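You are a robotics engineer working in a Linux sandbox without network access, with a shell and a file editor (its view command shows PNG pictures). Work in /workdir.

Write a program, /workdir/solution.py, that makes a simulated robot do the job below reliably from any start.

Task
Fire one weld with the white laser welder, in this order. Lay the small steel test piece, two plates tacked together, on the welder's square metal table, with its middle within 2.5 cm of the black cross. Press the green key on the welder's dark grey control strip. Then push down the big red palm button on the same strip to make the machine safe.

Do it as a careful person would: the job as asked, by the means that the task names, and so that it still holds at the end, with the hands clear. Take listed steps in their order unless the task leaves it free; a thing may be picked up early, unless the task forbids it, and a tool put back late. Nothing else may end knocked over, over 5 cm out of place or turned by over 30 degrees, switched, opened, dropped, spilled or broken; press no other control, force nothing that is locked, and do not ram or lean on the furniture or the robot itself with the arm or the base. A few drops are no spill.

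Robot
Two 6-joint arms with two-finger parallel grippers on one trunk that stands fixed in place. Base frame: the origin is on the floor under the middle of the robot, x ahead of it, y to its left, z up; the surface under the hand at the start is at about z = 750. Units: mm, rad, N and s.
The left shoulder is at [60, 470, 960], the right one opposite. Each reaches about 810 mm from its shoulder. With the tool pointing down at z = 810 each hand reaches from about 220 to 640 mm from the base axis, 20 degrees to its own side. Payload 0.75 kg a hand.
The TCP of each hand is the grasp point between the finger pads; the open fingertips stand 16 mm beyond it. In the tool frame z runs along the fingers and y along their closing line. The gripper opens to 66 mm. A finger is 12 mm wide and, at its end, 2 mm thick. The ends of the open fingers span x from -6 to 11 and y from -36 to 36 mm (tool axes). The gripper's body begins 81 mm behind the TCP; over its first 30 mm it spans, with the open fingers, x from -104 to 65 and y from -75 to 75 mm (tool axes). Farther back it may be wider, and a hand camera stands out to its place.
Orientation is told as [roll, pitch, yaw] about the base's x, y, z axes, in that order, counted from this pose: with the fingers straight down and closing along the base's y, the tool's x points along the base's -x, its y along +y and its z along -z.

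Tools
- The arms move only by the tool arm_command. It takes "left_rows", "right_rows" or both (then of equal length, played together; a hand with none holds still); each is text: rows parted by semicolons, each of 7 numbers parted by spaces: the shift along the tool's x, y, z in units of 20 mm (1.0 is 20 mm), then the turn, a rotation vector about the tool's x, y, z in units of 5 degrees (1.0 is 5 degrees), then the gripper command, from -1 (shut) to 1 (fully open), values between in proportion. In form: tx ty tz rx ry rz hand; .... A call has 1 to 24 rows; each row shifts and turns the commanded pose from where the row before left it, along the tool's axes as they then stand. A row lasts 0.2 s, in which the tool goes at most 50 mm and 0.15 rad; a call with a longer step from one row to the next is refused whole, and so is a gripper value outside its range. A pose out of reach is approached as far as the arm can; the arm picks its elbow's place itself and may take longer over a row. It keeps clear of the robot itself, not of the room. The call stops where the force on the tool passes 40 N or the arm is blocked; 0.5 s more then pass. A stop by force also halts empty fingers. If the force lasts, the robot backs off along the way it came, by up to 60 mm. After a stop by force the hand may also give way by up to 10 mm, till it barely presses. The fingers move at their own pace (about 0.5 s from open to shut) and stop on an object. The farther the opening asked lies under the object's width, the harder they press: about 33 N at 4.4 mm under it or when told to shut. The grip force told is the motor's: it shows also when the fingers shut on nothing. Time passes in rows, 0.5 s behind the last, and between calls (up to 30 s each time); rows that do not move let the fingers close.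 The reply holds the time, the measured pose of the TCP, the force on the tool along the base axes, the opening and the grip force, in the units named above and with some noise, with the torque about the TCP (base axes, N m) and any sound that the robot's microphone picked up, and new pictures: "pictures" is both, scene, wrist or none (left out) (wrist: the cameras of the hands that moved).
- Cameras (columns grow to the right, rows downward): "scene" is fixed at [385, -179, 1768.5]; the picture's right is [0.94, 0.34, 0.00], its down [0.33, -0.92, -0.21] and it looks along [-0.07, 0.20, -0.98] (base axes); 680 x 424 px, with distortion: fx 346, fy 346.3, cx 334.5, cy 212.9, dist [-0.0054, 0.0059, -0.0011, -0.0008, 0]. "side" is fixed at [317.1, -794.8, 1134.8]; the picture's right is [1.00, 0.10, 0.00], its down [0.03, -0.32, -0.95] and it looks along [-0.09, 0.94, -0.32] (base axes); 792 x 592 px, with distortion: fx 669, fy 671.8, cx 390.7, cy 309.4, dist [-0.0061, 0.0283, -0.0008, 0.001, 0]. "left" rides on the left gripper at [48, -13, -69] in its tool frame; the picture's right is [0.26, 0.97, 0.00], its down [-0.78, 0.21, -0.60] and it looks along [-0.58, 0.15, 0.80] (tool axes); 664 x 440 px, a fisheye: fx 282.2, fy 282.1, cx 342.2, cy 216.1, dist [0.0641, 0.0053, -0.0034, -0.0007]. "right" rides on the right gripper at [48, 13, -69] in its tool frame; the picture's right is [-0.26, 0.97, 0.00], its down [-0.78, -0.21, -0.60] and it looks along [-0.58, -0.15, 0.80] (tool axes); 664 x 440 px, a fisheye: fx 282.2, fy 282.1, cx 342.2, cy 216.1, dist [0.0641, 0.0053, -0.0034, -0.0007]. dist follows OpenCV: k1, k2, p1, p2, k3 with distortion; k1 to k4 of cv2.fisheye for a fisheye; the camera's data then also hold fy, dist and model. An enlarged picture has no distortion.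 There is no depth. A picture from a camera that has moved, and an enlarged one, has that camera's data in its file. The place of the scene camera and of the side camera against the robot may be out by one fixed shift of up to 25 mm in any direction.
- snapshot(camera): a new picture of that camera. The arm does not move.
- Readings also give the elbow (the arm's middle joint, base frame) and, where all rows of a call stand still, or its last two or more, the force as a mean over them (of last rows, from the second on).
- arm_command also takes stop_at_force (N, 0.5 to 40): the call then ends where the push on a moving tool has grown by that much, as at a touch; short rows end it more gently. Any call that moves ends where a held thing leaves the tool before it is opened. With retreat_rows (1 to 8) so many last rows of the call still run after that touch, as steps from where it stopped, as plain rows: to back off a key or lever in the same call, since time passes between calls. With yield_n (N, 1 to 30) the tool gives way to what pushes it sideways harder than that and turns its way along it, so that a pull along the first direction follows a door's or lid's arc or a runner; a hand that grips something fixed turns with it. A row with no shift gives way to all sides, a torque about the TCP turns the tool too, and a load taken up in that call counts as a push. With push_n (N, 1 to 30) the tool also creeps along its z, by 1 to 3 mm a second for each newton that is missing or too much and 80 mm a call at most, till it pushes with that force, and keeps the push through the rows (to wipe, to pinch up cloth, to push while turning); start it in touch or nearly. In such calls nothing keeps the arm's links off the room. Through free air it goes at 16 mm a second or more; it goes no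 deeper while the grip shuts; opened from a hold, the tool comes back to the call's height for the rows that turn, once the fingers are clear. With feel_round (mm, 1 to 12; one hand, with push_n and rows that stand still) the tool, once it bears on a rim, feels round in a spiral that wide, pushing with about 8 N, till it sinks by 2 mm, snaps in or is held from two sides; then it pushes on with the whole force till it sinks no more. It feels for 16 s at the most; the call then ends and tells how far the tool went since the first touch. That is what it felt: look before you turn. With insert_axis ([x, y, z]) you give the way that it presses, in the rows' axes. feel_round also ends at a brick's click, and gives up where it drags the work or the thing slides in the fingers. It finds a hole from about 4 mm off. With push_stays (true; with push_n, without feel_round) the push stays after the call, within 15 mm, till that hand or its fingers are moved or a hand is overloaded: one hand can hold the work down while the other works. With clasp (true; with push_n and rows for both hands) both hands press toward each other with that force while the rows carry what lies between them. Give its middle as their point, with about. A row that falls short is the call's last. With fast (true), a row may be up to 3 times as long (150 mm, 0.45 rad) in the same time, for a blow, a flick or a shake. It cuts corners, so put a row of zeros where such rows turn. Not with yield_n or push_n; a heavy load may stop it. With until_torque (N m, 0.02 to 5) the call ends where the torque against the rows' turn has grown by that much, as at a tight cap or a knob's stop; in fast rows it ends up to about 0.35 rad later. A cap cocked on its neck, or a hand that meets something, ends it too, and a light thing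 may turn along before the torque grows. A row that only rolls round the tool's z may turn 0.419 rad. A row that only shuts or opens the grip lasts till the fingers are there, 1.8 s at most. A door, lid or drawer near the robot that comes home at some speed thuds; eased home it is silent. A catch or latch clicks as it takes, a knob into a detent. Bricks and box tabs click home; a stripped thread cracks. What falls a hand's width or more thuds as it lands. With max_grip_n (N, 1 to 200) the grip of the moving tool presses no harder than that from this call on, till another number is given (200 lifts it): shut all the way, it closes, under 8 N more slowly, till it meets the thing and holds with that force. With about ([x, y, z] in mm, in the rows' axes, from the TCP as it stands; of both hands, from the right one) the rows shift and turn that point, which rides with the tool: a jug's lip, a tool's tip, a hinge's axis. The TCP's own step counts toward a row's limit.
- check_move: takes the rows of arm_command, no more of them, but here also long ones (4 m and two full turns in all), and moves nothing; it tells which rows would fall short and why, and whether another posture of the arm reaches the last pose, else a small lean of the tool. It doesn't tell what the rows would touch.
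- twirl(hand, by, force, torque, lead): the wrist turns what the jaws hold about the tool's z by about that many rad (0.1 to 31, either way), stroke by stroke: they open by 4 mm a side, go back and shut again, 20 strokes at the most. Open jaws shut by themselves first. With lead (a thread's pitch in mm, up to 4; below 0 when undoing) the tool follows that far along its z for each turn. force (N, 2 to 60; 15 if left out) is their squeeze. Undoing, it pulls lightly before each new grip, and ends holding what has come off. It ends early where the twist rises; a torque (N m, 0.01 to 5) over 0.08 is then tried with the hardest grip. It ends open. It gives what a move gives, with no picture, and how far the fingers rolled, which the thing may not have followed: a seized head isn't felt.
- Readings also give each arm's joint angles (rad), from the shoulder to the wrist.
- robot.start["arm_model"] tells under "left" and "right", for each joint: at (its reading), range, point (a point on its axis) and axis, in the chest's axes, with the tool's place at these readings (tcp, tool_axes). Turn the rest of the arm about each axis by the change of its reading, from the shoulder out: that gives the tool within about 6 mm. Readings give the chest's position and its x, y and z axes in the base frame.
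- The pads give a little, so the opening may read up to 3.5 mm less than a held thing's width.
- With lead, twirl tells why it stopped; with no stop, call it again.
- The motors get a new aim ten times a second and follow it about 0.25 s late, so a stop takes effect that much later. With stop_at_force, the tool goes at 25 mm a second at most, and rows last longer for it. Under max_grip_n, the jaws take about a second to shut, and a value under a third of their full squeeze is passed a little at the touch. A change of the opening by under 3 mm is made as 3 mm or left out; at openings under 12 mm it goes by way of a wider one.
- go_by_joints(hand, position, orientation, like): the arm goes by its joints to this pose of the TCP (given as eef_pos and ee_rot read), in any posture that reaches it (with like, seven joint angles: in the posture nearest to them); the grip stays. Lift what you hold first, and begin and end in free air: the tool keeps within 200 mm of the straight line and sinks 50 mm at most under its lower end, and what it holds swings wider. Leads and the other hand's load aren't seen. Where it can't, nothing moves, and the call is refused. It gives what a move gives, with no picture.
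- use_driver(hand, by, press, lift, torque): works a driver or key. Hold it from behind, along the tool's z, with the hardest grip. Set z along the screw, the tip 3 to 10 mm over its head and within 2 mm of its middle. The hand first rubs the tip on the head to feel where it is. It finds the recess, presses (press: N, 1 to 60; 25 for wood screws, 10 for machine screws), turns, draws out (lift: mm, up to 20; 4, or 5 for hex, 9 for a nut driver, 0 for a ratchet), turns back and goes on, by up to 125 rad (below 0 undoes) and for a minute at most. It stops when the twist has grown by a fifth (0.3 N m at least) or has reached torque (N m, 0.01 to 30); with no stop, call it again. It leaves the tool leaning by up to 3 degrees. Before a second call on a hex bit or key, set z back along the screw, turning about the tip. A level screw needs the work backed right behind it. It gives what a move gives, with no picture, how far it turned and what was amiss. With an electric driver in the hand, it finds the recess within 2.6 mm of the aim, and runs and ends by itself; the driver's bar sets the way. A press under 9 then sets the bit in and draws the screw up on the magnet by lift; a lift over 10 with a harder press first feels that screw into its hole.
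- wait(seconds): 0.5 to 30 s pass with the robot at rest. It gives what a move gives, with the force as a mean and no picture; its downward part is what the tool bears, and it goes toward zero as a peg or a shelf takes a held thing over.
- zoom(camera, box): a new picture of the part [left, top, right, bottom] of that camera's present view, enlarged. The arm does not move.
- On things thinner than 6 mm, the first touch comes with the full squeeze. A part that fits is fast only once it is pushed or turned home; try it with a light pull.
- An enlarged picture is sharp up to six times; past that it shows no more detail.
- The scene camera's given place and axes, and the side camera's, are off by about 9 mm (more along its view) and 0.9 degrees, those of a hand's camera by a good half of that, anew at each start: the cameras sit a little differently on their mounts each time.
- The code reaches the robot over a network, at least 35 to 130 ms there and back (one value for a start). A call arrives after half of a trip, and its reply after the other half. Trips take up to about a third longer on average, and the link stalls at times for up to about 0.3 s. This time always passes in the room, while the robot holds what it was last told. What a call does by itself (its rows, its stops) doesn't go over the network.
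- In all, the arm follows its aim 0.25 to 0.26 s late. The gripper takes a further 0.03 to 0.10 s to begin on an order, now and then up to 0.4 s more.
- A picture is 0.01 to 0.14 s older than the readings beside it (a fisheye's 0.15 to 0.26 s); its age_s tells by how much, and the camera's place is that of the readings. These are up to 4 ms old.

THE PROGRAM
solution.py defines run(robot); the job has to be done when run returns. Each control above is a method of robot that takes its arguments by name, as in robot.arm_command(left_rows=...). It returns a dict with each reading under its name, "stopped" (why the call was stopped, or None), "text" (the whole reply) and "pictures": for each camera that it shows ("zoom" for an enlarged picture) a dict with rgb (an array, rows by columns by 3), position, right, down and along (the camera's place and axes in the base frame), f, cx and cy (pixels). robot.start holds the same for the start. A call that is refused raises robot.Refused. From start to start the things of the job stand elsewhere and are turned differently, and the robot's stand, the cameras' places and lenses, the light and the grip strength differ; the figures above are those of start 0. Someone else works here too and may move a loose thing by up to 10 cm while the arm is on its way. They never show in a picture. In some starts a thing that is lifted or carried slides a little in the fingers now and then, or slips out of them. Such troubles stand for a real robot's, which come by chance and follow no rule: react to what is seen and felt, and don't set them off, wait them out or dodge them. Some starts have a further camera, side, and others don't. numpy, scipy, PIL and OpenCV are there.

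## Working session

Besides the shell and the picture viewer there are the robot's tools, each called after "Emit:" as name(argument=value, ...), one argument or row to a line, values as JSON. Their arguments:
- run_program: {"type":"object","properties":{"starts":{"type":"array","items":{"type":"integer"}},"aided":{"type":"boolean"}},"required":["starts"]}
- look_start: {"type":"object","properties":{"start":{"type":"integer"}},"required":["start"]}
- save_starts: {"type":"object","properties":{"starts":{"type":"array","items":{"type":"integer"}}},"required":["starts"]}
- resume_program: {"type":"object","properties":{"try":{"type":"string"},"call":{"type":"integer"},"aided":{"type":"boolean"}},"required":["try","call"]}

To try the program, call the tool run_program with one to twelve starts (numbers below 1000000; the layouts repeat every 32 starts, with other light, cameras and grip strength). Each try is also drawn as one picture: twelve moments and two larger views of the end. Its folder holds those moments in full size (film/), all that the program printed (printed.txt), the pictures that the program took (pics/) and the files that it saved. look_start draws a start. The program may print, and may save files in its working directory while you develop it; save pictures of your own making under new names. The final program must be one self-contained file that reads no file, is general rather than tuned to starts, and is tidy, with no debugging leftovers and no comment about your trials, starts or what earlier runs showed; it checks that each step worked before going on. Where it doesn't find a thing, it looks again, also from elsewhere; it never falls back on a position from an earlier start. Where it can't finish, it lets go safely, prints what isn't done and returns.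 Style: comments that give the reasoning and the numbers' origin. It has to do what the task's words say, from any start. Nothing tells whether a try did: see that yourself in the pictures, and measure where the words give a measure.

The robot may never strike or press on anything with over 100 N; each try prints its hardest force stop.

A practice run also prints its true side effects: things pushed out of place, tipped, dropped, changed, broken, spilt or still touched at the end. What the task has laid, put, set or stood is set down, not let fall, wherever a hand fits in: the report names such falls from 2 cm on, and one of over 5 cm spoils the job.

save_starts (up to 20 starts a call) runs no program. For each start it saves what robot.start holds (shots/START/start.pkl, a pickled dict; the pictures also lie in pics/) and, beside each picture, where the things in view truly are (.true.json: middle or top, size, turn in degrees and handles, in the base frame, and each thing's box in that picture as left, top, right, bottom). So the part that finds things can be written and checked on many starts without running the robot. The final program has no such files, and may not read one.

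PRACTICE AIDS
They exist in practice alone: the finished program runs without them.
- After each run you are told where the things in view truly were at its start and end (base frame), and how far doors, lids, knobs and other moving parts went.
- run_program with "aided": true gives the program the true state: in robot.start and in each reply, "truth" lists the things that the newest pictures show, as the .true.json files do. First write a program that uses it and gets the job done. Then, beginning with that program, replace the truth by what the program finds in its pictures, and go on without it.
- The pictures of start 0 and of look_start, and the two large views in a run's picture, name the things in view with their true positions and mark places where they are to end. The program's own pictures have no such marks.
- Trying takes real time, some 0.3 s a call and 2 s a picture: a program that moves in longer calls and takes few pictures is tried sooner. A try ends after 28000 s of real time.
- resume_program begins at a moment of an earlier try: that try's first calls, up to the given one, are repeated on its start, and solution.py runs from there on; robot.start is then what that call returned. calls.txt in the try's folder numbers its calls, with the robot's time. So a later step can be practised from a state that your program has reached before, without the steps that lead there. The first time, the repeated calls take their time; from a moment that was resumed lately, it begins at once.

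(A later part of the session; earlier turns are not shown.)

View /workdir/v/m.png

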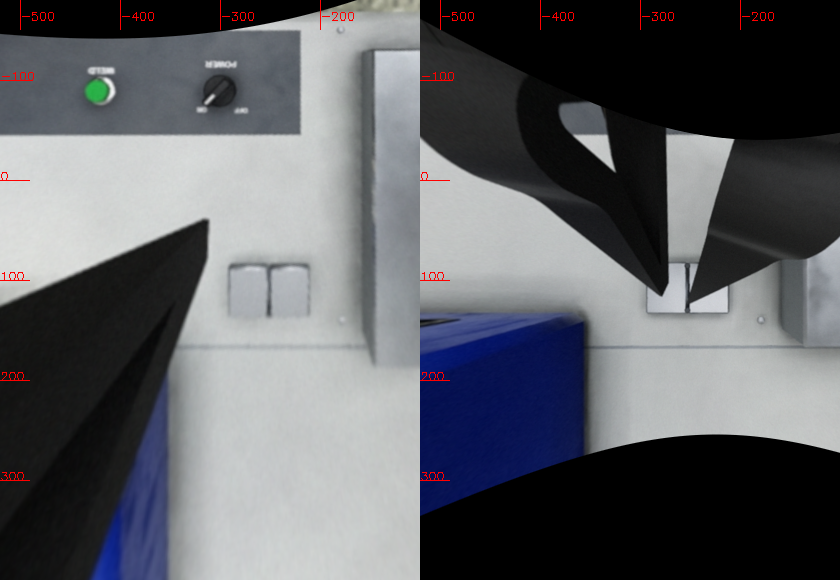

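Emit:
run_program(
  starts=[5,31],
  aided=true,
)

```text
start 5: the program ran to its end; ended at 350 s after 178 calls; force stops 0; side effects: none; picture: runs/017_start5/film.png
truly, at the start (base frame, mm): tacked steel coupon middle [493.0, 30.0, 754.0], turned -90.0 degrees; laser welder table top [370.0, 300.0, 790.0], turned -90.0 degrees; laser welder weld key middle [280.0, -120.0, 756.0], slid to -0.0 (shut 0.0, open 4.0); laser welder emergency stop middle [280.0, -400.0, 774.0], slid to 0.0 (shut 0.0, open 8.0); laser welder main switch middle [280.0, 0.0, 761.0], turned to 90.0 degrees (shut 0.0, open 90.0)
truly, at the end (base frame, mm): tacked steel coupon middle [603.0, 36.0, 754.0], turned -90.0 degrees; laser welder table top [370.0, 300.0, 790.0], turned -90.0 degrees; laser welder weld key middle [280.0, -120.0, 756.0], slid to -0.0 (shut 0.0, open 4.0); laser welder emergency stop middle [280.0, -400.0, 774.0], slid to 0.0 (shut 0.0, open 8.0); scanner turntable power switch middle [237.0, -692.0, 742.0], turned to -0.0 degrees (shut 0.0, open 50.0); laser welder main switch middle [280.0, 0.0, 761.0], turned to 90.0 degrees (shut 0.0, open 90.0)
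truly, parts that move: laser welder weld key slides from 0 (shut) to 4 (open) mm: -0 at the start, -0 to -0 on the way, -0 at the end; laser welder emergency stop slides from 0 (shut) to 8 (open) mm: 0 at the start, 0 to 0 on the way, 0 at the end; laser welder main switch turns from 0 (shut) to 90 (open) degrees: 90 at the start, 90 to 90 on the way, 90 at the end; scanner turntable power switch turns from 0 (shut) to 50 (open) degrees: -0 at the start, -0 to -0 on the way, -0 at the end
Not done: lay the piece on the cross, fire the weld, push the red butt

start 31: the program ran to its end; ended at 473 s after 245 calls; force stops 0; side effects: none; picture: runs/017_start31/film.png
truly, at the start (base frame, mm): tacked steel coupon middle [442.0, -17.0, 754.0], turned -90.0 degrees; laser welder table top [370.0, 350.0, 790.0], turned -90.0 degrees; laser welder weld key middle [280.0, -70.0, 756.0], slid to -0.0 (shut 0.0, open 4.0); laser welder emergency stop middle [280.0, -350.0, 774.0], slid to 0.0 (shut 0.0, open 8.0); laser welder main switch middle [280.0, 50.0, 761.0], turned to 90.0 degrees (shut 0.0, open 90.0)
truly, at the end (base frame, mm): tacked steel coupon middle [372.0, 350.0, 794.0], turned -124.0 degrees; laser welder table top [370.0, 350.0, 790.0], turned -90.0 degrees; laser welder weld key middle [280.0, -70.0, 756.0], slid to -0.0 (shut 0.0, open 4.0); laser welder emergency stop middle [280.0, -350.0, 774.0], slid to 0.0 (shut 0.0, open 8.0); laser welder main switch middle [280.0, 50.0, 761.0], turned to 90.0 degrees (shut 0.0, open 90.0); scanner turntable power switch middle [237.0, -642.0, 742.0], turned to -0.0 degrees (shut 0.0, open 50.0); scanner turntable platter middle [370.0, -730.0, 782.0], turned to 0.0 degrees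 (shut 0.0, open 360.0)
truly, parts that move: laser welder weld key slides from 0 (shut) to 4 (open) mm: -0 at the start, -0 to -0 on the way, -0 at the end; laser welder emergency stop slides from 0 (shut) to 8 (open) mm: 0 at the start, 0 to 0 on the way, 0 at the end; laser welder main switch turns from 0 (shut) to 90 (open) degrees: 90 at the start, 90 to 90 on the way, 90 at the end; scanner turntable power switch turns from 0 (shut) to 50 (open) degrees: -0 at the start, -0 to -0 on the way, -0 at the end; scanner turntable platter turns from 0 (shut) to 360 (open) degrees: 0 at the start, 0 to 0 on the way, 0 at the end
Trying again: stopped in row 10 (left hand): the arm was blocked (uppe
Trying again: the left arm is held up
far at 719
Done: the piece lies on the cross, one weld is fired, the machine is s
```

```bash
cd /workdir && ls && ls runs 2>/dev/null | tail -20; wc -l src/*.py; cat build.py; cat lg.sh
```

```text
an.py
an0.pkl
an18.pkl
an2.py
an3.py
ba.py
build.py
cam.py
ed.py
exp_far.py
f.txt
fit0.py
geo.py
kin.py
lg.sh
lib.py
m.py
mont.py
o0.txt
o1.txt
old_gather.py
pics
runs
shots
sl.py
solution.py
src
src_v1
st.py
st2.py
start0
t1.py
t10.py
t11.py
t12.py
t13.py
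t14.py
t15.py
t16.py
t17.py
t2.py
t3.py
t4.py
t5.py
t6.py
t7.py
t8.py
t9.py
tc.py
tr.py
v
w.txt
013_start10
013_start12
013_start18
013_start21
013_start26
013_start3
013_start31
014_start31
015_start13
015_start14
015_start16
015_start18
015_start19
015_start4
015_start6
015_start8
016_start21
016_start31
017_start31
017_start5
   63 src/a_core.py
   97 src/b_model.py
  181 src/c_view.py
   47 src/d0_welder.py
   21 src/d1_display.py
   87 src/d_find.py
   88 src/e_plan.py
  275 src/f_arm.py
  123 src/g_grasp.py
  276 src/h_job.py
   86 src/z_dev.py
 1344 total
import sys,glob
fs=sorted(glob.glob('/workdir/src/[0a-y]*.py'),key=lambda f:f.replace('d0','d!'))
if 'dev' in sys.argv: fs.append('/workdir/src/z_dev.py')
s=''.join(open(f).read() for f in fs); compile(s,'solution.py','exec'); open('/workdir/solution.py','w').write(s); print(s.count('\n'),'lines')
#!/bin/bash
# lg.sh run from to
grep -v "^  File\|^    [a-z_]\|^ *~\|^ *\^" runs/$1/log.txt | sed -n "${2:-1},${3:-999}p" | sed "s/creep<touch_down/td/; s/\[('weld key', /key /; s/), ('emergency stop', / red /; s/follow<//; s/creep<//; s/  */ /g; s/\[ /[/g; s/tips //" | grep -v " look<" | cut -c1-150
```

```bash
cd /workdir && cat src/a_core.py src/b_model.py src/c_view.py src/d0_welder.py src/d1_display.py src/d_find.py
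```

```text
import itertools
from collections import namedtuple

import cv2
import numpy as np
from scipy import ndimage
from scipy.spatial.transform import Rotation

UP = np.array([0.0, 0.0, 1.0])


class Trouble(Exception):
    """A step that did not work out."""


# ------------------------------------------------------------------ poses
def pose(position=(0, 0, 0), axes=np.eye(3)):
    T = np.eye(4)
    T[:3, :3], T[:3, 3] = axes, position
    return T


def nudge(step):
    """The pose change of a shift (first three) and a rotation vector (last three)."""
    return pose(step[:3], Rotation.from_rotvec(step[3:6]).as_matrix())


def between(A, B):
    """The step, in A's axes, with A @ nudge(step) == B."""
    D = np.linalg.inv(A) @ B
    return np.r_[D[:3, 3], Rotation.from_matrix(D[:3, :3]).as_rotvec()]


def turn(axes, *angles):
    """Turns about the named axes, each riding on the one before."""
    R = np.eye(3)
    for axis, angle in zip(axes, angles):
        R = R @ cv2.Rodrigues(angle * np.eye(3)["XYZ".index(axis)])[0]
    return R


def carry(T, points):
    return np.asarray(points, float) @ T[:3, :3].T + T[:3, 3]


def raised(T, height):
    return pose(height * UP) @ T


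def apart(A, B):
    return np.linalg.norm((A - B)[:3, 3])


def corners(xs, ys, zs):
    return np.array(list(itertools.product(xs, ys, zs)), float)


def rings(centre, *radii_and_heights):
    a = np.linspace(0, 2 * np.pi, 24, endpoint=False)
    return np.vstack([np.c_[centre[0] + r * np.cos(a), centre[1] + r * np.sin(a), np.full(24, z)]
                      for r, z in radii_and_heights])


# ------------------------------------------------------------------ the welder
# Its own frame: the origin lies under the cross, x runs to its back and y to the
# left along the strip; heights are those of the base frame. The dimensions were
# measured from pictures of the machine. Where it stands is found anew each run.
BENCH, TABLE = 750.0, 790.0
TABLE_LOW, TABLE_HIGH = np.array([-130.0, -160.0]), np.array([150.0, 160.0])
CROSS = TABLE * UP
KEY = np.array([-90.0, -420.0, 760.0])          # middle of the top face
RED = np.array([-90.0, -700.0, 789.0])
DISPLAY = pose((127, -524, 805), np.array([[0, 0, -1], [0, -1, 0], [-1, 0, 0]]))   # x runs down
WORDS = ("NO WORK", "READY", "RUN 50%", "DONE", "E-STOP")
WELD_TIME = 6.0     # the display counts up to 100% in this time

DARK, BLUE, GREEN, REDDISH, YELLOW, BLACK = range(6)    # the layers of a View
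# A convex solid, the layer in which it stands out, the pixels between its outline
# points, and the height below which the outline is not used.
Part = namedtuple("Part", "solid layer spacing above", defaults=[-np.inf])
PARTS = {
    "strip": Part(corners((-150, -45.5), (-780, -219.7), [750.2]), DARK, 6),
    "table": Part(corners(*zip(TABLE_LOW, TABLE_HIGH), (BENCH, TABLE)), DARK, 12),
    "scorch": Part(corners((-90, 89), (-99.5, 100), [790.4]), DARK, 16),
    "cross x": Part(corners((-25.4, 25.4), (-3.5, 3.5), [791.2]), DARK, 6),
    "cross y": Part(corners((-3.5, 3.5), (-25.4, 25.4), [791.2]), DARK, 6),
    "blue box": Part(np.vstack([corners((130.4, 429.5), (-692, -357), (758, 853)),
                                corners((137, 422), (-699, -350), (758, 853)),
                                corners((137, 422), (-692, -357), (751, 860))]), BLUE, 8),
    "key": Part(rings(KEY, (10.6, 753), (10.6, 759.6)), GREEN, 3),
    "collar": Part(rings(RED, (29.3, 751.5)), YELLOW, 6),
    "red button": Part(rings(RED, (14, 770.5), (19.8, 777.5), (19.8, 783.3), (11, 790)), REDDISH, 4),
}

# What the arm has to keep off: low corner, high corner, and a radius added in plan.
OBSTACLES = np.array([
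    (-170, -1300, 0, 600, 280, BENCH, 0),
    (*TABLE_LOW, 0, *TABLE_HIGH, TABLE, 0),
    (135, -695, 0, 425, -355, 860, 5),          # blue box
    (-65, -110, 1168, 400, 200, 1700, 0),       # head
    (0, 0, 1040, 0, 0, 1170, 35),               # lens
    (165, 10, 0, 420, 220, 1400, 0),            # column
    (-90, -300, 0, -90, -300, 776, 17),         # main switch
    (*KEY[:2], 0, *KEY[:2], 772, 15),           # taller than it is: a brush would fire it
    (*RED[:2], 0, *RED[:2], 792, 22),
    (150, 400, 0, 500, 750, 1200, 0),           # gas bottle
    (-170, -1300, 0, 600, -850, 800, 0),        # things on the next bench
] + [(*(p - 7), *(p + 7), 0) for p in np.vstack([          # copper gas pipe
    np.linspace((31, 29, 965), (72, 52, 1010), 6),
    np.linspace((85, 57, 1018), (170, 88, 1068), 6)])], float)
STANDING = OBSTACLES[1:]    # all but the bench
# The robot's own platform and the foot of the arm, as seen from a shoulder.
PLATFORM = np.array([(-600, -1100, -900, 110, 1100, -127, 0), (0, 0, -900, 0, 0, 30, 70)], float)

PIECE = np.array([80.0, 50.0, 8.0])     # the seam runs across the middle of its length
PIECE_SOLID = corners((-0.5, 0.5), (-0.5, 0.5), (0, 1)) * PIECE


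def support(xy):
    """The height of what lies under a point of the welder's top."""
    return TABLE if np.all((TABLE_LOW < xy[:2]) & (xy[:2] < TABLE_HIGH)) else BENCH


# ------------------------------------------------------------------ the hand
# In tool axes, measured from enlarged pictures of the gripper.
OPEN = 66.0
TIPS = np.array([4.0, 0.0, 16.0])       # midway between the fingers' ends
# Cuts through a finger: z, its span in x, its span outward from half the opening.
FINGER_CUTS = np.array([(16, -0.8, 8.9, -0.1, 1.5), (-15, -11.7, 15.2, 2.8, 14.7),
                        (-44, -25, 31, 3, 24), (-56, -29, 31, 3, 24), (-76, -22, 22, 3, 24)])
HAND_BOXES = [((-24, 24), (-75, 75), (-102, -75)),          # rail
              ((-25, 25), (-22, 22), (-190, -102)),         # motors
              ((42, 65), (-24, 24), (-92, -68))]            # wrist camera
BRACKET = np.array([(-103, -97), (-116, -120), (-72, -142), (-62, -116), (-30, -130)])  # x, z


def fingers(opening, cuts):
    one = np.vstack([corners(c[1:3], c[3:5] + opening / 2, c[:1]) for c in cuts])
    return [one, one * (1, -1, 1)]


def box_skin(spans):
    grid = corners(*[np.linspace(a, b, int((b - a) / 22) + 2) for a, b in spans])
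    return grid[((grid == grid.min(0)) | (grid == grid.max(0))).any(1)]


FINE_CUTS = np.vstack([np.linspace(a, b, 3, endpoint=False)
                       for a, b in zip(FINGER_CUTS, FINGER_CUTS[1:])])
HAND_SKIN = np.vstack([box_skin(b) for b in HAND_BOXES]
                      + [corners([x], (-23, 0, 23), [z]) for x, z in BRACKET])
PIECE_SKIN = box_skin(zip(PIECE_SOLID.min(0), PIECE_SOLID.max(0)))


def tool_pose(tips, yaw, lean):
    """The tool with its fingers' lowest corner at tips, pointing down and leaning by
    lean toward the heading yaw. The closing line stays level."""
    axes = turn("ZY", yaw, np.pi - lean)
    return pose(tips - axes @ TIPS + 5 * abs(np.sin(lean)) * UP, axes)


# ------------------------------------------------------------------ pictures
class View:
    """A picture with its lens, and its colour layers for outline fitting."""

    def __init__(self, picture):
        self.lens = picture
        self.given = pose(picture["position"], Rotation.from_matrix(
            np.c_[picture["right"], picture["down"], picture["along"]]).as_matrix())
        self.camera = None      # its pose in the welder's frame, once that is known
        self.shown = {}         # part -> (outline points in view, share of them found)
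        rgb = cv2.GaussianBlur(picture["rgb"].astype(np.float32), (0, 0), 0.7)
        # The bright part of any view is white paint or steel: scaling by it takes
        # out exposure and colour cast.
        level = rgb.min(2)
        low, high = np.percentile(level, [75, 95])
        rgb /= np.median(rgb[(level >= low) & (level <= high)], axis=0) + 1
        r, g, b = rgb.transpose(2, 0, 1)
        self.grey = rgb.mean(2)
        size = rgb.max(2) + 0.1
        # BLACK is flat below the fingers' own grey, so that only their outlines show.
        self.layers = np.stack([-np.log(self.grey + 0.15), (b - np.maximum(r, g)) / size,
                                (g - np.maximum(r, b)) / size, (r - np.maximum(g, b)) / size,
                                (np.minimum(r, g) - b) / size, -1.5 * np.clip(self.grey, 0.2, 0.6)])
        self.usable = np.zeros(level.shape, np.uint8)
        self.usable[2:-2, 2:-2] = 1
        if picture.get("model") == "fisheye":       # black outside the image circle
            v, u = np.indices(level.shape)
            half = level.shape[1] / 2
            self.usable[np.hypot(u - half, v - level.shape[0] / 2) > half - 6] = 0

    def pixels(self, camera, points):
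        c = (np.asarray(points, float) - camera[:3, 3]) @ camera[:3, :3]
        lens, d = self.lens, self.lens.get("dist", np.zeros(5))
        if lens.get("model") == "fisheye":
            r = np.hypot(c[..., 0], c[..., 1]) + 1e-9
            t = np.minimum(np.arctan2(r, c[..., 2]), 1.7)
            k = t * np.polyval([d[3], d[2], d[1], d[0], 1], t * t) / r
            x, y = c[..., 0] * k, c[..., 1] * k
        else:
            depth = np.maximum(c[..., 2], 1.0)
            a, b = c[..., 0] / depth, c[..., 1] / depth
            r2 = a * a + b * b
            k = np.polyval([d[4], d[1], d[0], 1], np.minimum(r2, 2))
            x = a * k + 2 * d[2] * a * b + d[3] * (r2 + 2 * a * a)
            y = b * k + d[2] * (r2 + 2 * b * b) + 2 * d[3] * a * b
        return np.stack([lens["cx"] + lens["f"] * x,
                         lens["cy"] + lens.get("fy", lens["f"]) * y], -1)

    def flatten(self, camera, image, plane, xs, ys):
        """An image of this view as it lies on a plane (rows: x), and where it is usable."""
        grid = np.stack([*np.meshgrid(xs, ys, indexing="ij"), np.zeros((len(xs), len(ys)))], -1)
        uv = self.pixels(camera, carry(plane, grid)).astype(np.float32)
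        return cv2.remap(image, uv, None, cv2.INTER_LINEAR), self.sees(uv)

    def sees(self, uv):
        return ndimage.map_coordinates(self.usable, [uv[..., 1], uv[..., 0]], order=0) > 0

    def hide(self, camera, solid):
        """Leave out the pixels that a convex solid covers, and a rim round them."""
        points, _ = outline(solid, camera[:3, 3])
        shape = np.round(self.pixels(camera, points)).astype(np.int32)
        cv2.fillPoly(self.usable, [shape], 0)
        cv2.polylines(self.usable, [shape], True, 0, 9)


def outline(solid, eye):
    """Points 0.5 mm apart round a convex solid as seen from eye, and their tangents."""
    ahead = np.clip(eye, solid.min(0), solid.max(0)) - eye
    if not ahead.any():
        ahead = solid.mean(0) - eye
    local = Rotation.align_vectors([UP], [ahead])[0].apply(solid - eye)
    flat = (local[:, :2] / np.maximum(local[:, 2:], 1e-3)).astype(np.float32)
    ring = solid[cv2.convexHull(flat, returnPoints=False)[:, 0]]
    points, tangents = [], []
    for a, b in zip(ring, np.roll(ring, -1, 0)):
        length = np.linalg.norm(b - a)
        count = int(2 * length) + 1
        points.append(a + (b - a) * ((np.arange(count) + 0.5) / count)[:, None])
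        tangents.append(np.tile((b - a) / (length + 1e-9), (count, 1)))
    return np.vstack(points), np.vstack(tangents)


def behind_table(points, eye):
    rise = (TABLE - points[:, 2:]) / np.maximum(eye[2] - points[:, 2:], 1)
    crossing = (points + rise * (eye - points))[:, :2]
    return ((rise > 0) & (TABLE_LOW - 3 < crossing) & (crossing < TABLE_HIGH + 3)).all(1)


class Edges:
    """The outlines of some parts in one view, as points a few pixels apart."""

    def __init__(self, view, camera, parts):
        self.view = view
        found = []
        for name, part in parts.items():
            points, tangents = outline(part.solid, camera[:3, 3])
            uv = view.pixels(camera, points)
            way = view.pixels(camera, points + 0.5 * tangents) - uv
            length = np.linalg.norm(way, axis=1) + 1e-9
            keep = np.diff(np.cumsum(length) // part.spacing, prepend=0) > 0
            keep &= view.sees(uv) & (points[:, 2] >= part.above)
            if name != "table" and "table" in parts:
                keep &= ~behind_table(points, camera[:3, 3])
            outward = np.c_[way[:, 1], -way[:, 0]] / length[:, None]
            found.append((points[keep], outward[keep], np.full(keep.sum(), part.layer),
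                          np.full(keep.sum(), name)))
        self.points, self.outward, self.layer, self.part = map(np.concatenate, zip(*found))

    def contrast(self, uv, reach):
        """How much more of its part's colour lies inside each point than outside."""
        rows, columns = self.view.usable.shape
        total, usable = 0, 1
        for side in (1, -1):
            at = uv - side * reach * self.outward
            u, v = np.clip(at[..., 0], 0, columns - 1), np.clip(at[..., 1], 0, rows - 1)
            total = total + side * ndimage.map_coordinates(
                self.view.layers, [np.broadcast_to(self.layer, u.shape), v, u],
                order=int(reach < 2))
            usable = usable & self.view.usable[v.astype(int), u.astype(int)]
        # The steel table may show lighter or darker than what lies behind it.
        return np.where(self.part == "table", np.abs(total), total) * usable

    def match(self, camera, reach):
        """The best edge within reach pixels of each point, and whether it is one."""
        uv = self.view.pixels(camera, self.points)
        offsets = np.arange(-reach, reach + 0.1, 0.25)
        strength = self.contrast(uv + offsets[:, None, None] * self.outward, 1.2)
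        best = (strength * (1 - 0.5 * (offsets[:, None] / reach) ** 2)).argmax(0)
        return uv + offsets[best, None] * self.outward, strength.max(0) > 0.08


def refine(view, guess, spread, parts, step):
    """Pull the parts' outlines onto the picture's edges by moving the camera."""
    prior = np.linalg.inv(spread)
    for reach in (12, 8, 5, 3, 3):
        edges = Edges(view, guess @ nudge(step), parts)
        target, real = edges.match(guess @ nudge(step), reach)

        def misses(s):
            uv = view.pixels(guess @ nudge(s), edges.points)
            return ((uv - target) * edges.outward).sum(1)

        # Near parts show the last half millimetre of the measured dimensions as pixels.
        distance = np.linalg.norm(edges.points - guess[:3, 3], axis=1)
        slack = np.hypot(1, 0.5 * view.lens["f"] / distance)
        slope = np.stack([misses(step + 1e-4 * e) - misses(step) for e in np.eye(6)], 1) / 1e-4
        for _ in range(4):
            miss = misses(step)
            # Neighbouring points err together, so each counts as good to 2 pixels only.
            weight = real / (1 + (3 * miss / reach / slack) ** 2) ** 2 / (2 * slack) ** 2
            knowledge = prior + slope.T @ (weight[:, None] * slope)
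            step = step - np.linalg.solve(knowledge, slope.T @ (weight * miss) + prior @ step)
    on = real & (np.abs(misses(step)) < 1.4 * slack)
    shown = {name: ((edges.part == name).sum(), on[edges.part == name].mean())
             for name in set(edges.part)}
    return Fit(on.sum() - 0.5 * step @ prior @ step, step, np.linalg.inv(knowledge), shown,
               on.sum(), on.sum() / max(len(on), 1))


Fit = namedtuple("Fit", "merit step spread shown points share")


def convincing(fit):
    """A right fit puts half or more of the outline points on edges, a wrong one a third."""
    return fit.points >= 30 and fit.share >= 0.42


def fit_camera(view, guess, spread, parts):
    """The step from a guessed camera pose (covariance: spread) to the true one.

    Poses drawn from the spread are ranked by coarse contrast, and the best are
    refined, since a single descent can catch on the wrong edge.
    """
    edges = Edges(view, guess, parts)
    steps = np.random.default_rng(0).multivariate_normal(np.zeros(6), 1.5 * spread, 1500)
    uv = np.array([view.pixels(guess @ nudge(s), edges.points) for s in steps])
    rank = np.argsort(-sum(np.clip(edges.contrast(uv, r), -0.3, 0.3).sum(1) for r in (5, 14)))
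    fits = [refine(view, guess, spread, parts, s) for s in [np.zeros(6), *steps[rank[:7]]]]
    return max(fits, key=lambda fit: fit.merit)


# ------------------------------------------------------------------ finding the welder
def colour_spots(view):
    """(place on the welder, place in the base frame) of the key, the red button and the
    blue box: the best spots of their colour and size, at their height."""
    xs, ys = np.arange(100, 1000, 4.0), np.arange(-800, 800, 4.0)
    for name in ("key", "red button", "blue box"):
        solid, layer = PARTS[name][:2]
        top = np.r_[solid.mean(0)[:2], solid[:, 2].max() - 3]
        flat, usable = view.flatten(view.given, view.layers[layer], pose(top * UP), xs, ys)
        flat, size = np.clip(flat - 0.1, 0, 0.3) * usable, np.ptp(solid[:, 0]) / 12
        response = ndimage.gaussian_filter(flat, size) - ndimage.gaussian_filter(flat, 2 * size)
        row, column = np.unravel_index(response.argmax(), response.shape)
        if response.max() > 0.02:
            yield complex(*top[:2]), complex(xs[row], ys[column])


def find_welder(views):
    """The welder's pose in the base frame, or None. Any two spots propose one; the
    proposals that most spots agree with are checked against the welder's outlines."""
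    spots = np.array([spot for view in views for spot in colour_spots(view)]).reshape(-1, 2)
    proposals = []
    for (a, seen_a), (b, seen_b) in itertools.combinations(spots, 2):
        if a != b and abs(abs(seen_a - seen_b) - abs(a - b)) < 50:
            spin = np.exp(1j * np.angle((seen_a - seen_b) / (a - b)))
            origin = (seen_a + seen_b - spin * (a + b)) / 2
            votes = np.exp(-(np.abs(origin + spin * spots[:, 0] - spots[:, 1]) / 45) ** 2).sum()
            proposals.append((votes, pose((origin.real, origin.imag, 0),
                                          turn("Z", np.angle(spin)))))
    for _, welder in sorted(proposals, key=lambda p: -p[0])[:4]:
        for view in views:
            if place_camera(view, welder):
                # The welder stands level: keep only the place and heading of its middle.
                seen, middle = view.given @ np.linalg.inv(view.camera), np.array([0, -350, BENCH])
                axes = turn("Z", np.arctan2(seen[1, 0], seen[0, 0]))
                return pose((carry(seen, middle) - axes @ middle) * (1, 1, 0), axes)
    return None


def place_camera(view, welder):
    """Find where a picture was taken from, given roughly where the welder stands."""
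    guess = np.linalg.inv(welder) @ view.given
    fit = fit_camera(view, guess, np.diag([20.0] * 3 + [0.04, 0.04, 0.07]) ** 2, PARTS)
    if convincing(fit):
        view.camera, view.shown = guess @ nudge(fit.step), fit.shown
    return convincing(fit)


# ------------------------------------------------------------------ the display
def read_display(view):
    """The word on the welder's display, or None if it is none of the known ones."""
    def shape(image):
        rows, columns = np.nonzero(image > 0.5 * image.max())
        word = image[rows.min():rows.max() + 1, columns.min():columns.max() + 1]
        word = cv2.resize(word.astype(np.float32), (96, 20), interpolation=cv2.INTER_AREA)
        return cv2.GaussianBlur(word, (0, 0), 1).ravel()

    # The letters are the only thing with red in it, on black inside a blue face.
    seen, _ = view.flatten(view.camera, view.lens["rgb"][..., 0] + 1.0, DISPLAY,
                           np.arange(-27, 27, 0.5), np.arange(-92, 92, 0.5))
    likeness = {None: 0.4}
    for word in WORDS:
        # This font's hyphen is far wider than the display's; its full stop fits.
        drawn = cv2.putText(np.zeros((100, 400), np.uint8), word.replace("-", "."), (10, 70),
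                            cv2.FONT_HERSHEY_SIMPLEX, 2, 255, 7)
        likeness[word] = np.corrcoef(shape(seen), shape(drawn))[0, 1]
    return max(likeness, key=likeness.get)


# ------------------------------------------------------------------ the test piece
def piece_scores(flat, usable, places):
    """How well places (row, column, heading) in a 1 mm top view match the piece, up to 1.

    Steel mirrors the room, so it may be lighter or darker than what it lies on. What
    always holds: a dark seam, plain plates beside it, and some edge all round.
    """
    cos, sin = np.cos(places[:, 2:]), np.sin(places[:, 2:])

    def at(along, across, image=flat):
        along, across = np.broadcast_arrays(along, across)
        return ndimage.map_coordinates(image, [places[:, :1] + cos * along - sin * across,
                                               places[:, 1:2] + sin * along + cos * across],
                                       order=1)

    def busy(values):
        swing = np.maximum(np.ptp(values, axis=0) - 0.015, 0)
        return swing / (swing + 0.08)

    across, along = np.linspace(-22, 22, 10), np.r_[-35:-6:7, 7:36:7].astype(float)
    depth = np.minimum(at(-6, across), at(6, across)) - at(0, across)
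    seam = (depth / (np.abs(depth) + 0.1) * at(0, across, usable)).mean(1)
    rim = plain = 0
    for side in (-1, 1):
        rim += (busy([at(side * a, across) for a in (37.5, 39.7, 42)])
                * at(side * 40, across, usable)).mean(1) / 4
        rim += (busy([at(along, side * b) for b in (22.5, 24.7, 27)])
                * at(along, side * 25, usable)).mean(1) / 4
        plain += busy([at(side * a, 0.7 * across) for a in (26, 28, 30.5)]).mean(1) / 4
        plain += busy([at(along, side * b) for b in (12, 14, 16.5)]).mean(1) / 4
    ends = np.array([-30.0, 30.0])
    overrun = np.maximum(np.minimum(at(-6, ends), at(6, ends)) - at(0, ends), 0)
    seam -= 0.5 * (overrun / (overrun + 0.2)).mean(1)
    return np.sqrt(np.maximum(seam, 0) * np.maximum(rim - plain, 0))


def match_piece(view, height, low, high):
    """(score, pose of the middle of its underside) for the best match at one height."""
    xs, ys = np.arange(low[0] - 50, high[0] + 50), np.arange(low[1] - 50, high[1] + 50)
    flat, usable = view.flatten(view.camera, -view.layers[DARK],
                                pose((height + PIECE[2] - 1) * UP), xs, ys)
    flat, usable = cv2.GaussianBlur(flat, (0, 0), 0.6), usable.astype(np.float32)
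    lines = np.minimum(cv2.morphologyEx(flat, cv2.MORPH_BLACKHAT, np.ones((11, 11))), 0.25)
    # Candidates, at half size: thin dark lines of the seam's length, clear all round.
    lines = cv2.pyrDown(lines * usable)
    u, v = 2 * np.indices((37, 37)) - 36
    headings = np.radians(np.arange(0, 180, 7.5))
    responses = []
    for h in headings:
        a, b = np.abs(u * np.cos(h) + v * np.sin(h)), np.abs(v * np.cos(h) - u * np.sin(h))
        seam = (a < 1.5) & (b < 25)
        clear = ((a > 7) & (a < 17) & (b < 19)) | ((a < 5) & (b > 29) & (b < 35))
        responses.append(cv2.filter2D(lines, -1, seam / seam.sum() - clear / clear.sum()))
    response, heading = np.max(responses, 0), headings[np.argmax(responses, 0)]
    peaks = np.argwhere((response == ndimage.maximum_filter(response, 7)) & (response > 0.03))
    best, where = 0.0, None
    for row, column in sorted(peaks, key=lambda p: -response[tuple(p)])[:25]:
        place = np.array([2 * row, 2 * column, heading[row, column]])
        for size in (2.0, 1.0, 0.4):
            steps = corners(range(-1, 2), range(-3, 4), range(-2, 3)) * (0.7, 1, 0.02) * size
            places = place + steps @ turn("Z", place[2]).T
            scores = piece_scores(flat, usable, places)
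            place = places[scores.argmax()]
        middle = np.array([xs[0] + place[0], ys[0] + place[1], height])
        lying = height not in (BENCH, TABLE) or support(middle) == height
        if scores.max() > best and lying and np.all((low < middle[:2]) & (middle[:2] < high)):
            best, where = scores.max(), pose(middle, turn("Z", place[2]))
    return best, where


def find_piece(views):
    """The piece's pose on the bench or the table, or None. In full view it scores 0.5
    to 0.85, other things less."""
    areas = (BENCH, (-170, -640), (330, 240)), (TABLE, TABLE_LOW, TABLE_HIGH)
    found = [match_piece(view, *area) for view in views for area in areas]
    return max([(0.5, None)] + found, key=lambda f: f[0])[1]


def confirm_piece(view, piece, within=10):
    """The piece's pose if it is about where it is thought to be, else None. A lower
    score will do here, for the fingers or the picture's border may cut it."""
    score, seen = match_piece(view, piece[2, 3], piece[:2, 3] - within, piece[:2, 3] + within)
    if score < 0.36 or abs(seen[:3, 0] @ piece[:3, 0]) < np.cos(0.02 * within):
        return None
    return seen if seen[:3, 0] @ piece[:3, 0] > 0 else seen @ pose(axes=turn("Z", np.pi))
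```

```bash
cd /workdir && cat src/e_plan.py src/f_arm.py
```

```text
# ------------------------------------------------------------------ the arm's geometry
# Link lengths and the crank in the upper arm, from the robot's arm model. The joints:
# waist, shoulder, elbow, forearm roll, wrist bend, wrist twist.
UPPER, FORE, HAND, CRANK = 305.85, 300.0, 199.75, 0.196
# With the elbow straighter than this, the joints' friction alone can read as the 40 N
# that stop the arm: it shows as up to 14 N over the sine of half the elbow's bend.
STRETCHED = 1.0
# Inside the joints' ranges, and off the straight elbow and the straight wrist.
JOINT_LOW = np.array([-2.9, -1.7, 0.62, -2.9, 0.2, -2.98])
JOINT_HIGH = np.array([2.9, 1.205, 2.9, 2.9, 2.1, 2.98])
STIFFNESS = np.array([45, 265, 230, 35, 70, 35])    # N m per rad, roughly
TUCKED = np.array([-0.5, 2.42, 0, 1.22])    # shoulder to bend: the hand hangs over the platform
# Balls along the upper arm (0 to 1) and the forearm (1 to 2), and their radii.
LINK_BALLS = np.array([(0.5, 35), (0.75, 45), (1, 50), (1.15, 45), (1.3, 28), (1.4, 28), (1.5, 28),
                       (1.6, 35), (1.7, 35), (1.8, 32), (1.9, 35), (2, 35)])
FINGER_SKIN = np.vstack(fingers(OPEN, FINE_CUTS))


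def links(q):
    """Elbow, wrist and tool pose as seen from the shoulder."""
    elbow = UPPER * turn("ZY", q[0], q[1] + CRANK)[:, 2]
    axes = turn("ZY", q[0], q[1] + q[2])
    wrist = elbow + FORE * axes[:, 2]
    axes = axes @ turn("ZYZ", *q[3:])
    return elbow, wrist, pose(wrist + HAND * axes[:, 2], axes)


def forward(q):
    return links(q)[2]


def inverse(tool):
    """Joints for a tool pose, elbow up. Out of reach, the elbow comes out straight."""
    wrist = tool[:3, 3] - HAND * tool[:3, 2]
    span = np.clip(np.linalg.norm(wrist), 50, UPPER + FORE - 0.01)
    waist = np.arctan2(wrist[1], wrist[0])
    shoulder = (np.arctan2(np.hypot(*wrist[:2]), wrist[2]) - CRANK
                - np.arccos((UPPER ** 2 + span ** 2 - FORE ** 2) / (2 * UPPER * span)))
    elbow = np.arccos((span ** 2 - UPPER ** 2 - FORE ** 2) / (2 * UPPER * FORE)) + CRANK
    rest = Rotation.from_matrix(turn("ZY", waist, shoulder + elbow).T @ tool[:3, :3])
    return np.r_[waist, shoulder, elbow, rest.as_euler("ZYZ")]


def levers(q):
    """How far the hand's weight hangs out from shoulder and elbow, in half metres."""
    elbow, _, tool = links(q)
    reach = np.hypot(*carry(tool, (0, 0, -110))[:2])
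    return np.array([reach, reach - elbow[0] * np.cos(q[0]) - elbow[1] * np.sin(q[0])]) / 500


def dead_band(q, loaded):
    """The least and the most by which a command can lead the joints without moving
    them. The friction is four fifths of what was measured, so as not to overshoot."""
    lever = levers(q)[0]
    droop = -np.array([0, (23 + 9 * loaded) * lever, 5 + 4 * loaded, 0, 0, 0]) / 1000
    friction = np.array([2, 17 * lever, 7, 1, 1, 1]) / 1000
    return droop - friction, droop + friction


def wind_up(q):
    """The lead that makes the fingertips push down by a newton, and not sideways."""
    slope = [carry(forward(q + 1e-4 * e) - forward(q), TIPS)[2] / 1e-4 for e in np.eye(6)]
    return -np.array(slope) / 1000 / STIFFNESS


def gaps(points, obstacles=OBSTACLES):
    """The distance of each point to the nearest obstacle; below 0 inside one."""
    out = np.maximum(obstacles[:, :3] - points[:, None], points[:, None] - obstacles[:, 3:6])

    def signed(a, b):
        return np.hypot(np.maximum(a, 0), np.maximum(b, 0)) + np.minimum(np.maximum(a, b), 0)

    return signed(signed(out[..., 0], out[..., 1]) - obstacles[:, 6], out[..., 2]).min(1)


def joint_line(a, b, pace):
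    """Joints from a (left out) to b, in steps of about pace mm of the hand."""
    step = between(forward(a), forward(b))
    length = max(np.linalg.norm(step[:3]), 200 * np.linalg.norm(step[3:]),
                 200 * np.abs(b - a).max())
    return list(np.linspace(a, b, int(length / pace) + 2)[1:])


def tool_line(A, B, count):
    """Poses from A (left out) to B along a straight line."""
    return [A @ nudge(between(A, B) * k / count) for k in range(1, count + 1)]


# ------------------------------------------------------------------ one arm
class Arm:
    """An arm that is steered in the welder's frame.

    Its readings are off by up to 15 mm and 6 degrees. Every wrist picture tells where
    the hand truly is, and a Kalman filter puts the difference down to 20 numbers: the
    shoulder's pose (6), the joints' zeros (6), the sag of shoulder and elbow (2) and
    a remainder at the tool that drifts as the arm moves (6).
    """

    def __init__(self, robot, side, welder, reply):
        self.robot, self.side = robot, side
        start = robot.start
        chest = pose(start["chest position"], np.transpose(start["chest axes"]))
        self.shoulder = pose(carry(chest, start["arm_model"][side]["point"][1]))
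        self.anchor = np.linalg.inv(welder) @ self.shoulder
        self.error = np.zeros(20)
        self.spread = np.diag([18, 18, 2, 0.003, 0.003, 0.025, 0.015, 0.015, 0.015, 0.04, 0.04,
                               0.04, 0.006, 0.02, 2, 2, 2, 0.008, 0.008, 0.008]) ** 2
        self.grip = 1.0
        self.clicks = 0
        self.command = None     # the commanded pose, unknown until it is set outright
        self.note(reply)
        self.looked_from = self.q
        self.mount = None       # the camera's pose on the hand
        self.mount_share = -1   # how much of the fingers' outline bore that out

    def note(self, reply):
        self.reply = reply
        self.opening = reply[f"{self.side}_grip_width"]
        self.push = reply[f"{self.side}_ft_force"][2]
        self.clicks += "click" in str(reply.get("heard"))
        read = pose(reply[f"{self.side}_eef_pos"],
                    turn("ZYXY", *reply[f"{self.side}_ee_rot"][::-1], np.pi))
        self.q = inverse(np.linalg.inv(self.shoulder) @ read)

    @property
    def holding(self):
        return self.grip < 0 and abs(self.opening - PIECE[1]) < 4

    # -- where the hand is
    @staticmethod
    def slack(q, error):
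        return error[6:12] + np.r_[0, error[12:14] * levers(q), 0, 0, 0]

    def tool_at(self, q, error):
        return (nudge(error[:6]) @ self.anchor @ forward(q + self.slack(q, error))
                @ nudge(error[14:]))

    @property
    def tool(self):
        return self.tool_at(self.q, self.error)

    @property
    def welder(self):
        """The welder's pose in the base frame, as this arm has come to know it."""
        return self.shoulder @ np.linalg.inv(nudge(self.error[:6]) @ self.anchor)

    def joints(self, tool):
        """The joint readings at which the hand truly has this pose."""
        true = inverse(np.linalg.inv(nudge(self.error[:6]) @ self.anchor) @ tool
                       @ np.linalg.inv(nudge(self.error[14:])))
        return true - self.slack(true, self.error)

    def find_mount(self, view):
        """The fingers are always in view: they tell how the camera sits on the hand."""
        given = np.linalg.inv(self.shoulder @ forward(self.q)) @ view.given
        parts = {str(k): Part(solid, BLACK, 2.5, above=-14)
                 for k, solid in enumerate(fingers(self.opening, FINGER_CUTS[:2]))}
        fit = fit_camera(view, given, np.diag([3.5, 3.5, 6] + [0.008] * 3) ** 2, parts)
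        if fit.share > self.mount_share:
            self.mount, self.mount_share = given @ nudge(fit.step), fit.share

    def learn(self, view, piece=None):
        """Correct the arm's model from one of its pictures; tell whether that worked."""
        if self.mount_share < 0.75 and self.grip == 1:
            self.find_mount(view)
        moved = min(np.abs(self.q - self.looked_from).sum() + 0.1, 1.5)
        self.spread[14:, 14:] += moved * np.diag([1.5] * 3 + [0.008] * 3) ** 2
        self.looked_from = self.q
        guess = self.tool @ self.mount
        for solid in fingers(self.opening, FINGER_CUTS) + [corners(*HAND_BOXES[0])]:
            view.hide(self.mount, solid)
        usable = view.usable.copy()
        if piece is not None:       # its edges are not the welder's
            view.hide(guess, carry(piece, 1.2 * PIECE_SOLID))
        slope = np.stack([between(guess, self.tool_at(self.q, self.error + 1e-5 * e) @ self.mount)
                          for e in np.eye(20)], 1) / 1e-5
        spread = slope @ self.spread @ slope.T + np.diag([0.5] * 3 + [0.002] * 3) ** 2
        fit = fit_camera(view, guess, spread, PARTS)
        view.camera, view.usable = guess, usable
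        if not convincing(fit):
            return False
        view.camera, view.shown = guess @ nudge(fit.step), fit.shown
        gain = self.spread @ slope.T @ np.linalg.inv(spread)
        self.error = self.error + gain @ fit.step
        self.spread = self.spread - gain @ (spread - fit.spread) @ gain.T
        return True

    def look(self, piece=None):
        self.play([], still=2, pictures="wrist")
        view = View(self.reply["pictures"][self.side])
        self.learn(view, piece)
        return view

    # -- room to move
    def clearance(self, q, floor=0, opening=OPEN):
        """The least gap of arm and hand, and that of the fingers to what stands
        higher than floor. Joints beyond their limits count as no gap."""
        beyond = np.max(np.maximum(JOINT_LOW - q, q - JOINT_HIGH))
        elbow, wrist, tool = links(q + self.slack(q, self.error))
        tool = tool @ nudge(self.error[14:])
        frame = nudge(self.error[:6]) @ self.anchor
        t = LINK_BALLS[:, :1]
        body = np.vstack([np.where(t < 1, t * elbow, elbow + (t - 1) * (wrist - elbow)),
                          carry(tool, HAND_SKIN)])
        radii = np.r_[LINK_BALLS[:, 1], np.zeros(len(HAND_SKIN))]
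        tips = carry(tool, FINGER_SKIN - np.sign(FINGER_SKIN) * (0, (OPEN - opening) / 2, 0))
        gap = min((gaps(carry(frame, body)) - radii).min(),
                  gaps(np.vstack([body, tips]), PLATFORM).min())
        return (gap if beyond <= 0 else min(gap, -100 * beyond),
                gaps(carry(frame, tips), OBSTACLES[OBSTACLES[:, 5] > floor]).min())

    def route(self, goal):
        """Joint waypoints to goal: straight if that is clear, else by a detour."""
        start = np.clip(self.q, JOINT_LOW + 0.05, JOINT_HIGH - 0.05)
        ends = [(forward(q)[:3, 3], min(self.clearance(q))) for q in (start, goal)]

        def shortfall(points, limit):
            worst = 0
                for q in joint_line(a, b, 30):
                    # 30 mm are wanted, except where an end of the way has less itself.
                    tcp = forward(q)[:3, 3]
                    wanted = min(30, *(gap - 3 + 0.1 * np.linalg.norm(tcp - end)
                                       for end, gap in ends))
                    worst = max(worst, wanted - min(self.clearance(q)))
                    if worst >= limit:
                        return worst
            return worst

        # Detours are drawn at random: ever more tucked in, or near the best so far.
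        chance = np.random.default_rng(0)
        best = np.linspace(start, goal, 4)
        least = shortfall(best, np.inf)
        for k in range(600):
            if least <= 0:
                break
            points = best.copy()
            if k % 2:
                points[1:3] = start + np.sort(chance.random((2, 1)), 0) * (goal - start)
                points[1:3, 1:5] += min(k / 100, 1) * chance.random() * (TUCKED - points[1:3, 1:5])
            points[1:3] += chance.normal(size=(2, 6)) * 0.25 * chance.random()
            short = shortfall(points, least)
            if short < least:
                best, least = points, short
        if least > 12:
            raise Trouble(f"the {self.side} arm has no clear way")
        return best

    # -- moving
    def play(self, commands, still=0, patience=5, **options):
        """Send commanded joints as rows, and some still rows for the arm to settle."""
        if self.command is None:
            self.take_command()
        steps = []
        for q in commands:
            goal = forward(q)
            step = between(self.command, goal)
            count = int(max(np.linalg.norm(step[:3]) / 45, np.linalg.norm(step[3:]) / 0.14)) + 1
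            for tool in tool_line(self.command, goal, count):
                steps.append(between(self.command, tool))
                self.command = tool
        rows = [" ".join(f"{v:.4f}" for v in (*s[:3] / 20, *np.degrees(s[3:]) / 5, self.grip))
                for s in steps + [np.zeros(6)] * still]
        for k in range(0, len(rows), 24):
            self.note(self.robot.arm_command(
                **{f"{self.side}_rows": ";".join(rows[k:k + 24])}, **options))
            if why := self.reply["stopped"]:
                self.command = forward(self.resting(self.q))    # as the robot does at a stop
                if "force" not in why or self.q[2] > STRETCHED or not patience:
                    raise Trouble(why)
                done = np.argmin([np.abs(q - self.q).sum() for q in commands] + [np.inf]) + 1
                return self.play(commands[done:], still, patience - 1, **options)

    def take_command(self):
        """Rows are steps from the commanded pose, so set that once to a known one."""
        self.command = forward(self.q)
        tool = self.shoulder @ self.command
        angles = Rotation.from_matrix(tool[:3, :3] @ turn("Y", np.pi)).as_euler("xyz")
        try:
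            self.note(self.robot.go_by_joints(
                hand=self.side, position=tool[:3, 3].tolist(), orientation=angles.tolist(),
                like=self.reply[f"{self.side}_joint angles"]))
        except self.robot.Refused:
            pass    # the reading is near enough; trim() takes up the rest

    def lead(self):
        return np.zeros(6) if self.command is None else inverse(self.command) - self.q

    def resting(self, q):
        """The commanded joints that just carry the arm at q, pushing nowhere."""
        return q + np.mean(dead_band(q, self.holding), axis=0)

    def follow(self, waypoints, pace=30, force=0):
        """Move through joint waypoints, the command leading each joint by its friction
        and, if asked, bearing down with a force."""
        commands, lead, last = [], self.lead(), self.q
        for goal in waypoints:
            for q in joint_line(last, goal, pace):
                lead = np.clip(lead + 8 * (q - last), *dead_band(q, self.holding))
                commands.append(q + lead + force * wind_up(q))
                last = q
        self.play(commands, still=2)
        # The joints are too soft for the robot to notice every snag by force.
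        if apart(forward(self.q), forward(last)) > 30:
            self.play([self.resting(self.q)])
            raise Trouble(f"the {self.side} arm is held up")

    def creep(self, tool):
        """One small step toward a pose. What a joint stays behind adds up in its lead."""
        goal = self.joints(tool)
        miss, lead = goal - self.q, self.lead()
        low, high = dead_band(goal, self.holding)
        lead = np.clip(lead + 4 * miss, np.minimum(lead, low), np.maximum(lead, high))
        self.play([goal + lead], still=1)

    def trim(self, tool, within=1.5):
        """Creep until the hand is over the place; its height matters less."""
        for _ in range(6):
            if np.linalg.norm((tool - self.tool)[:3, 3] * (1, 1, 0.4)) < within:
                return
            self.creep(tool)

    def travel(self, tool):
        self.follow(self.route(self.joints(tool)))

    def glide(self, *tools, pace=20, force=0):
        """Move the hand along straight lines."""
        path = [self.tool]
        for tool in tools:
            path += tool_line(path[-1], tool, int(apart(tool, path[-1]) / 15) + 1)
        self.follow([self.joints(tool) for tool in path[1:]], pace, force)

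    def bear(self, tool, force):
        """Aim for a pose with a downward push. Unlike creep, this adds nothing up."""
        q = self.joints(tool)
        self.play([self.resting(q) + force * wind_up(q)], still=1)

    def touch_down(self, tool):
        """Lower the hand by short steps until it rests on something, at most 10 mm past
        a pose. Returns its height over that pose."""
        def height():
            return (self.tool - tool)[2, 3]

        for _ in range(40):
            last = height()
            self.creep(raised(tool, last - max(2.5, 0.35 * last)))
            if last - height() < 0.7:
                # Friction alone can hold it against 5 N; high up, make doubly sure.
                last = height()
                self.bear(self.tool, 10 if last < 2.5 else 15)
                if last - height() < 1:
                    break
            if height() < -10:
                break
        self.bear(self.tool, 3)
        return height()

        if self.grip != 2 * opening / OPEN - 1:
            self.grip = 2 * opening / OPEN - 1
            self.play([], still=5)
```

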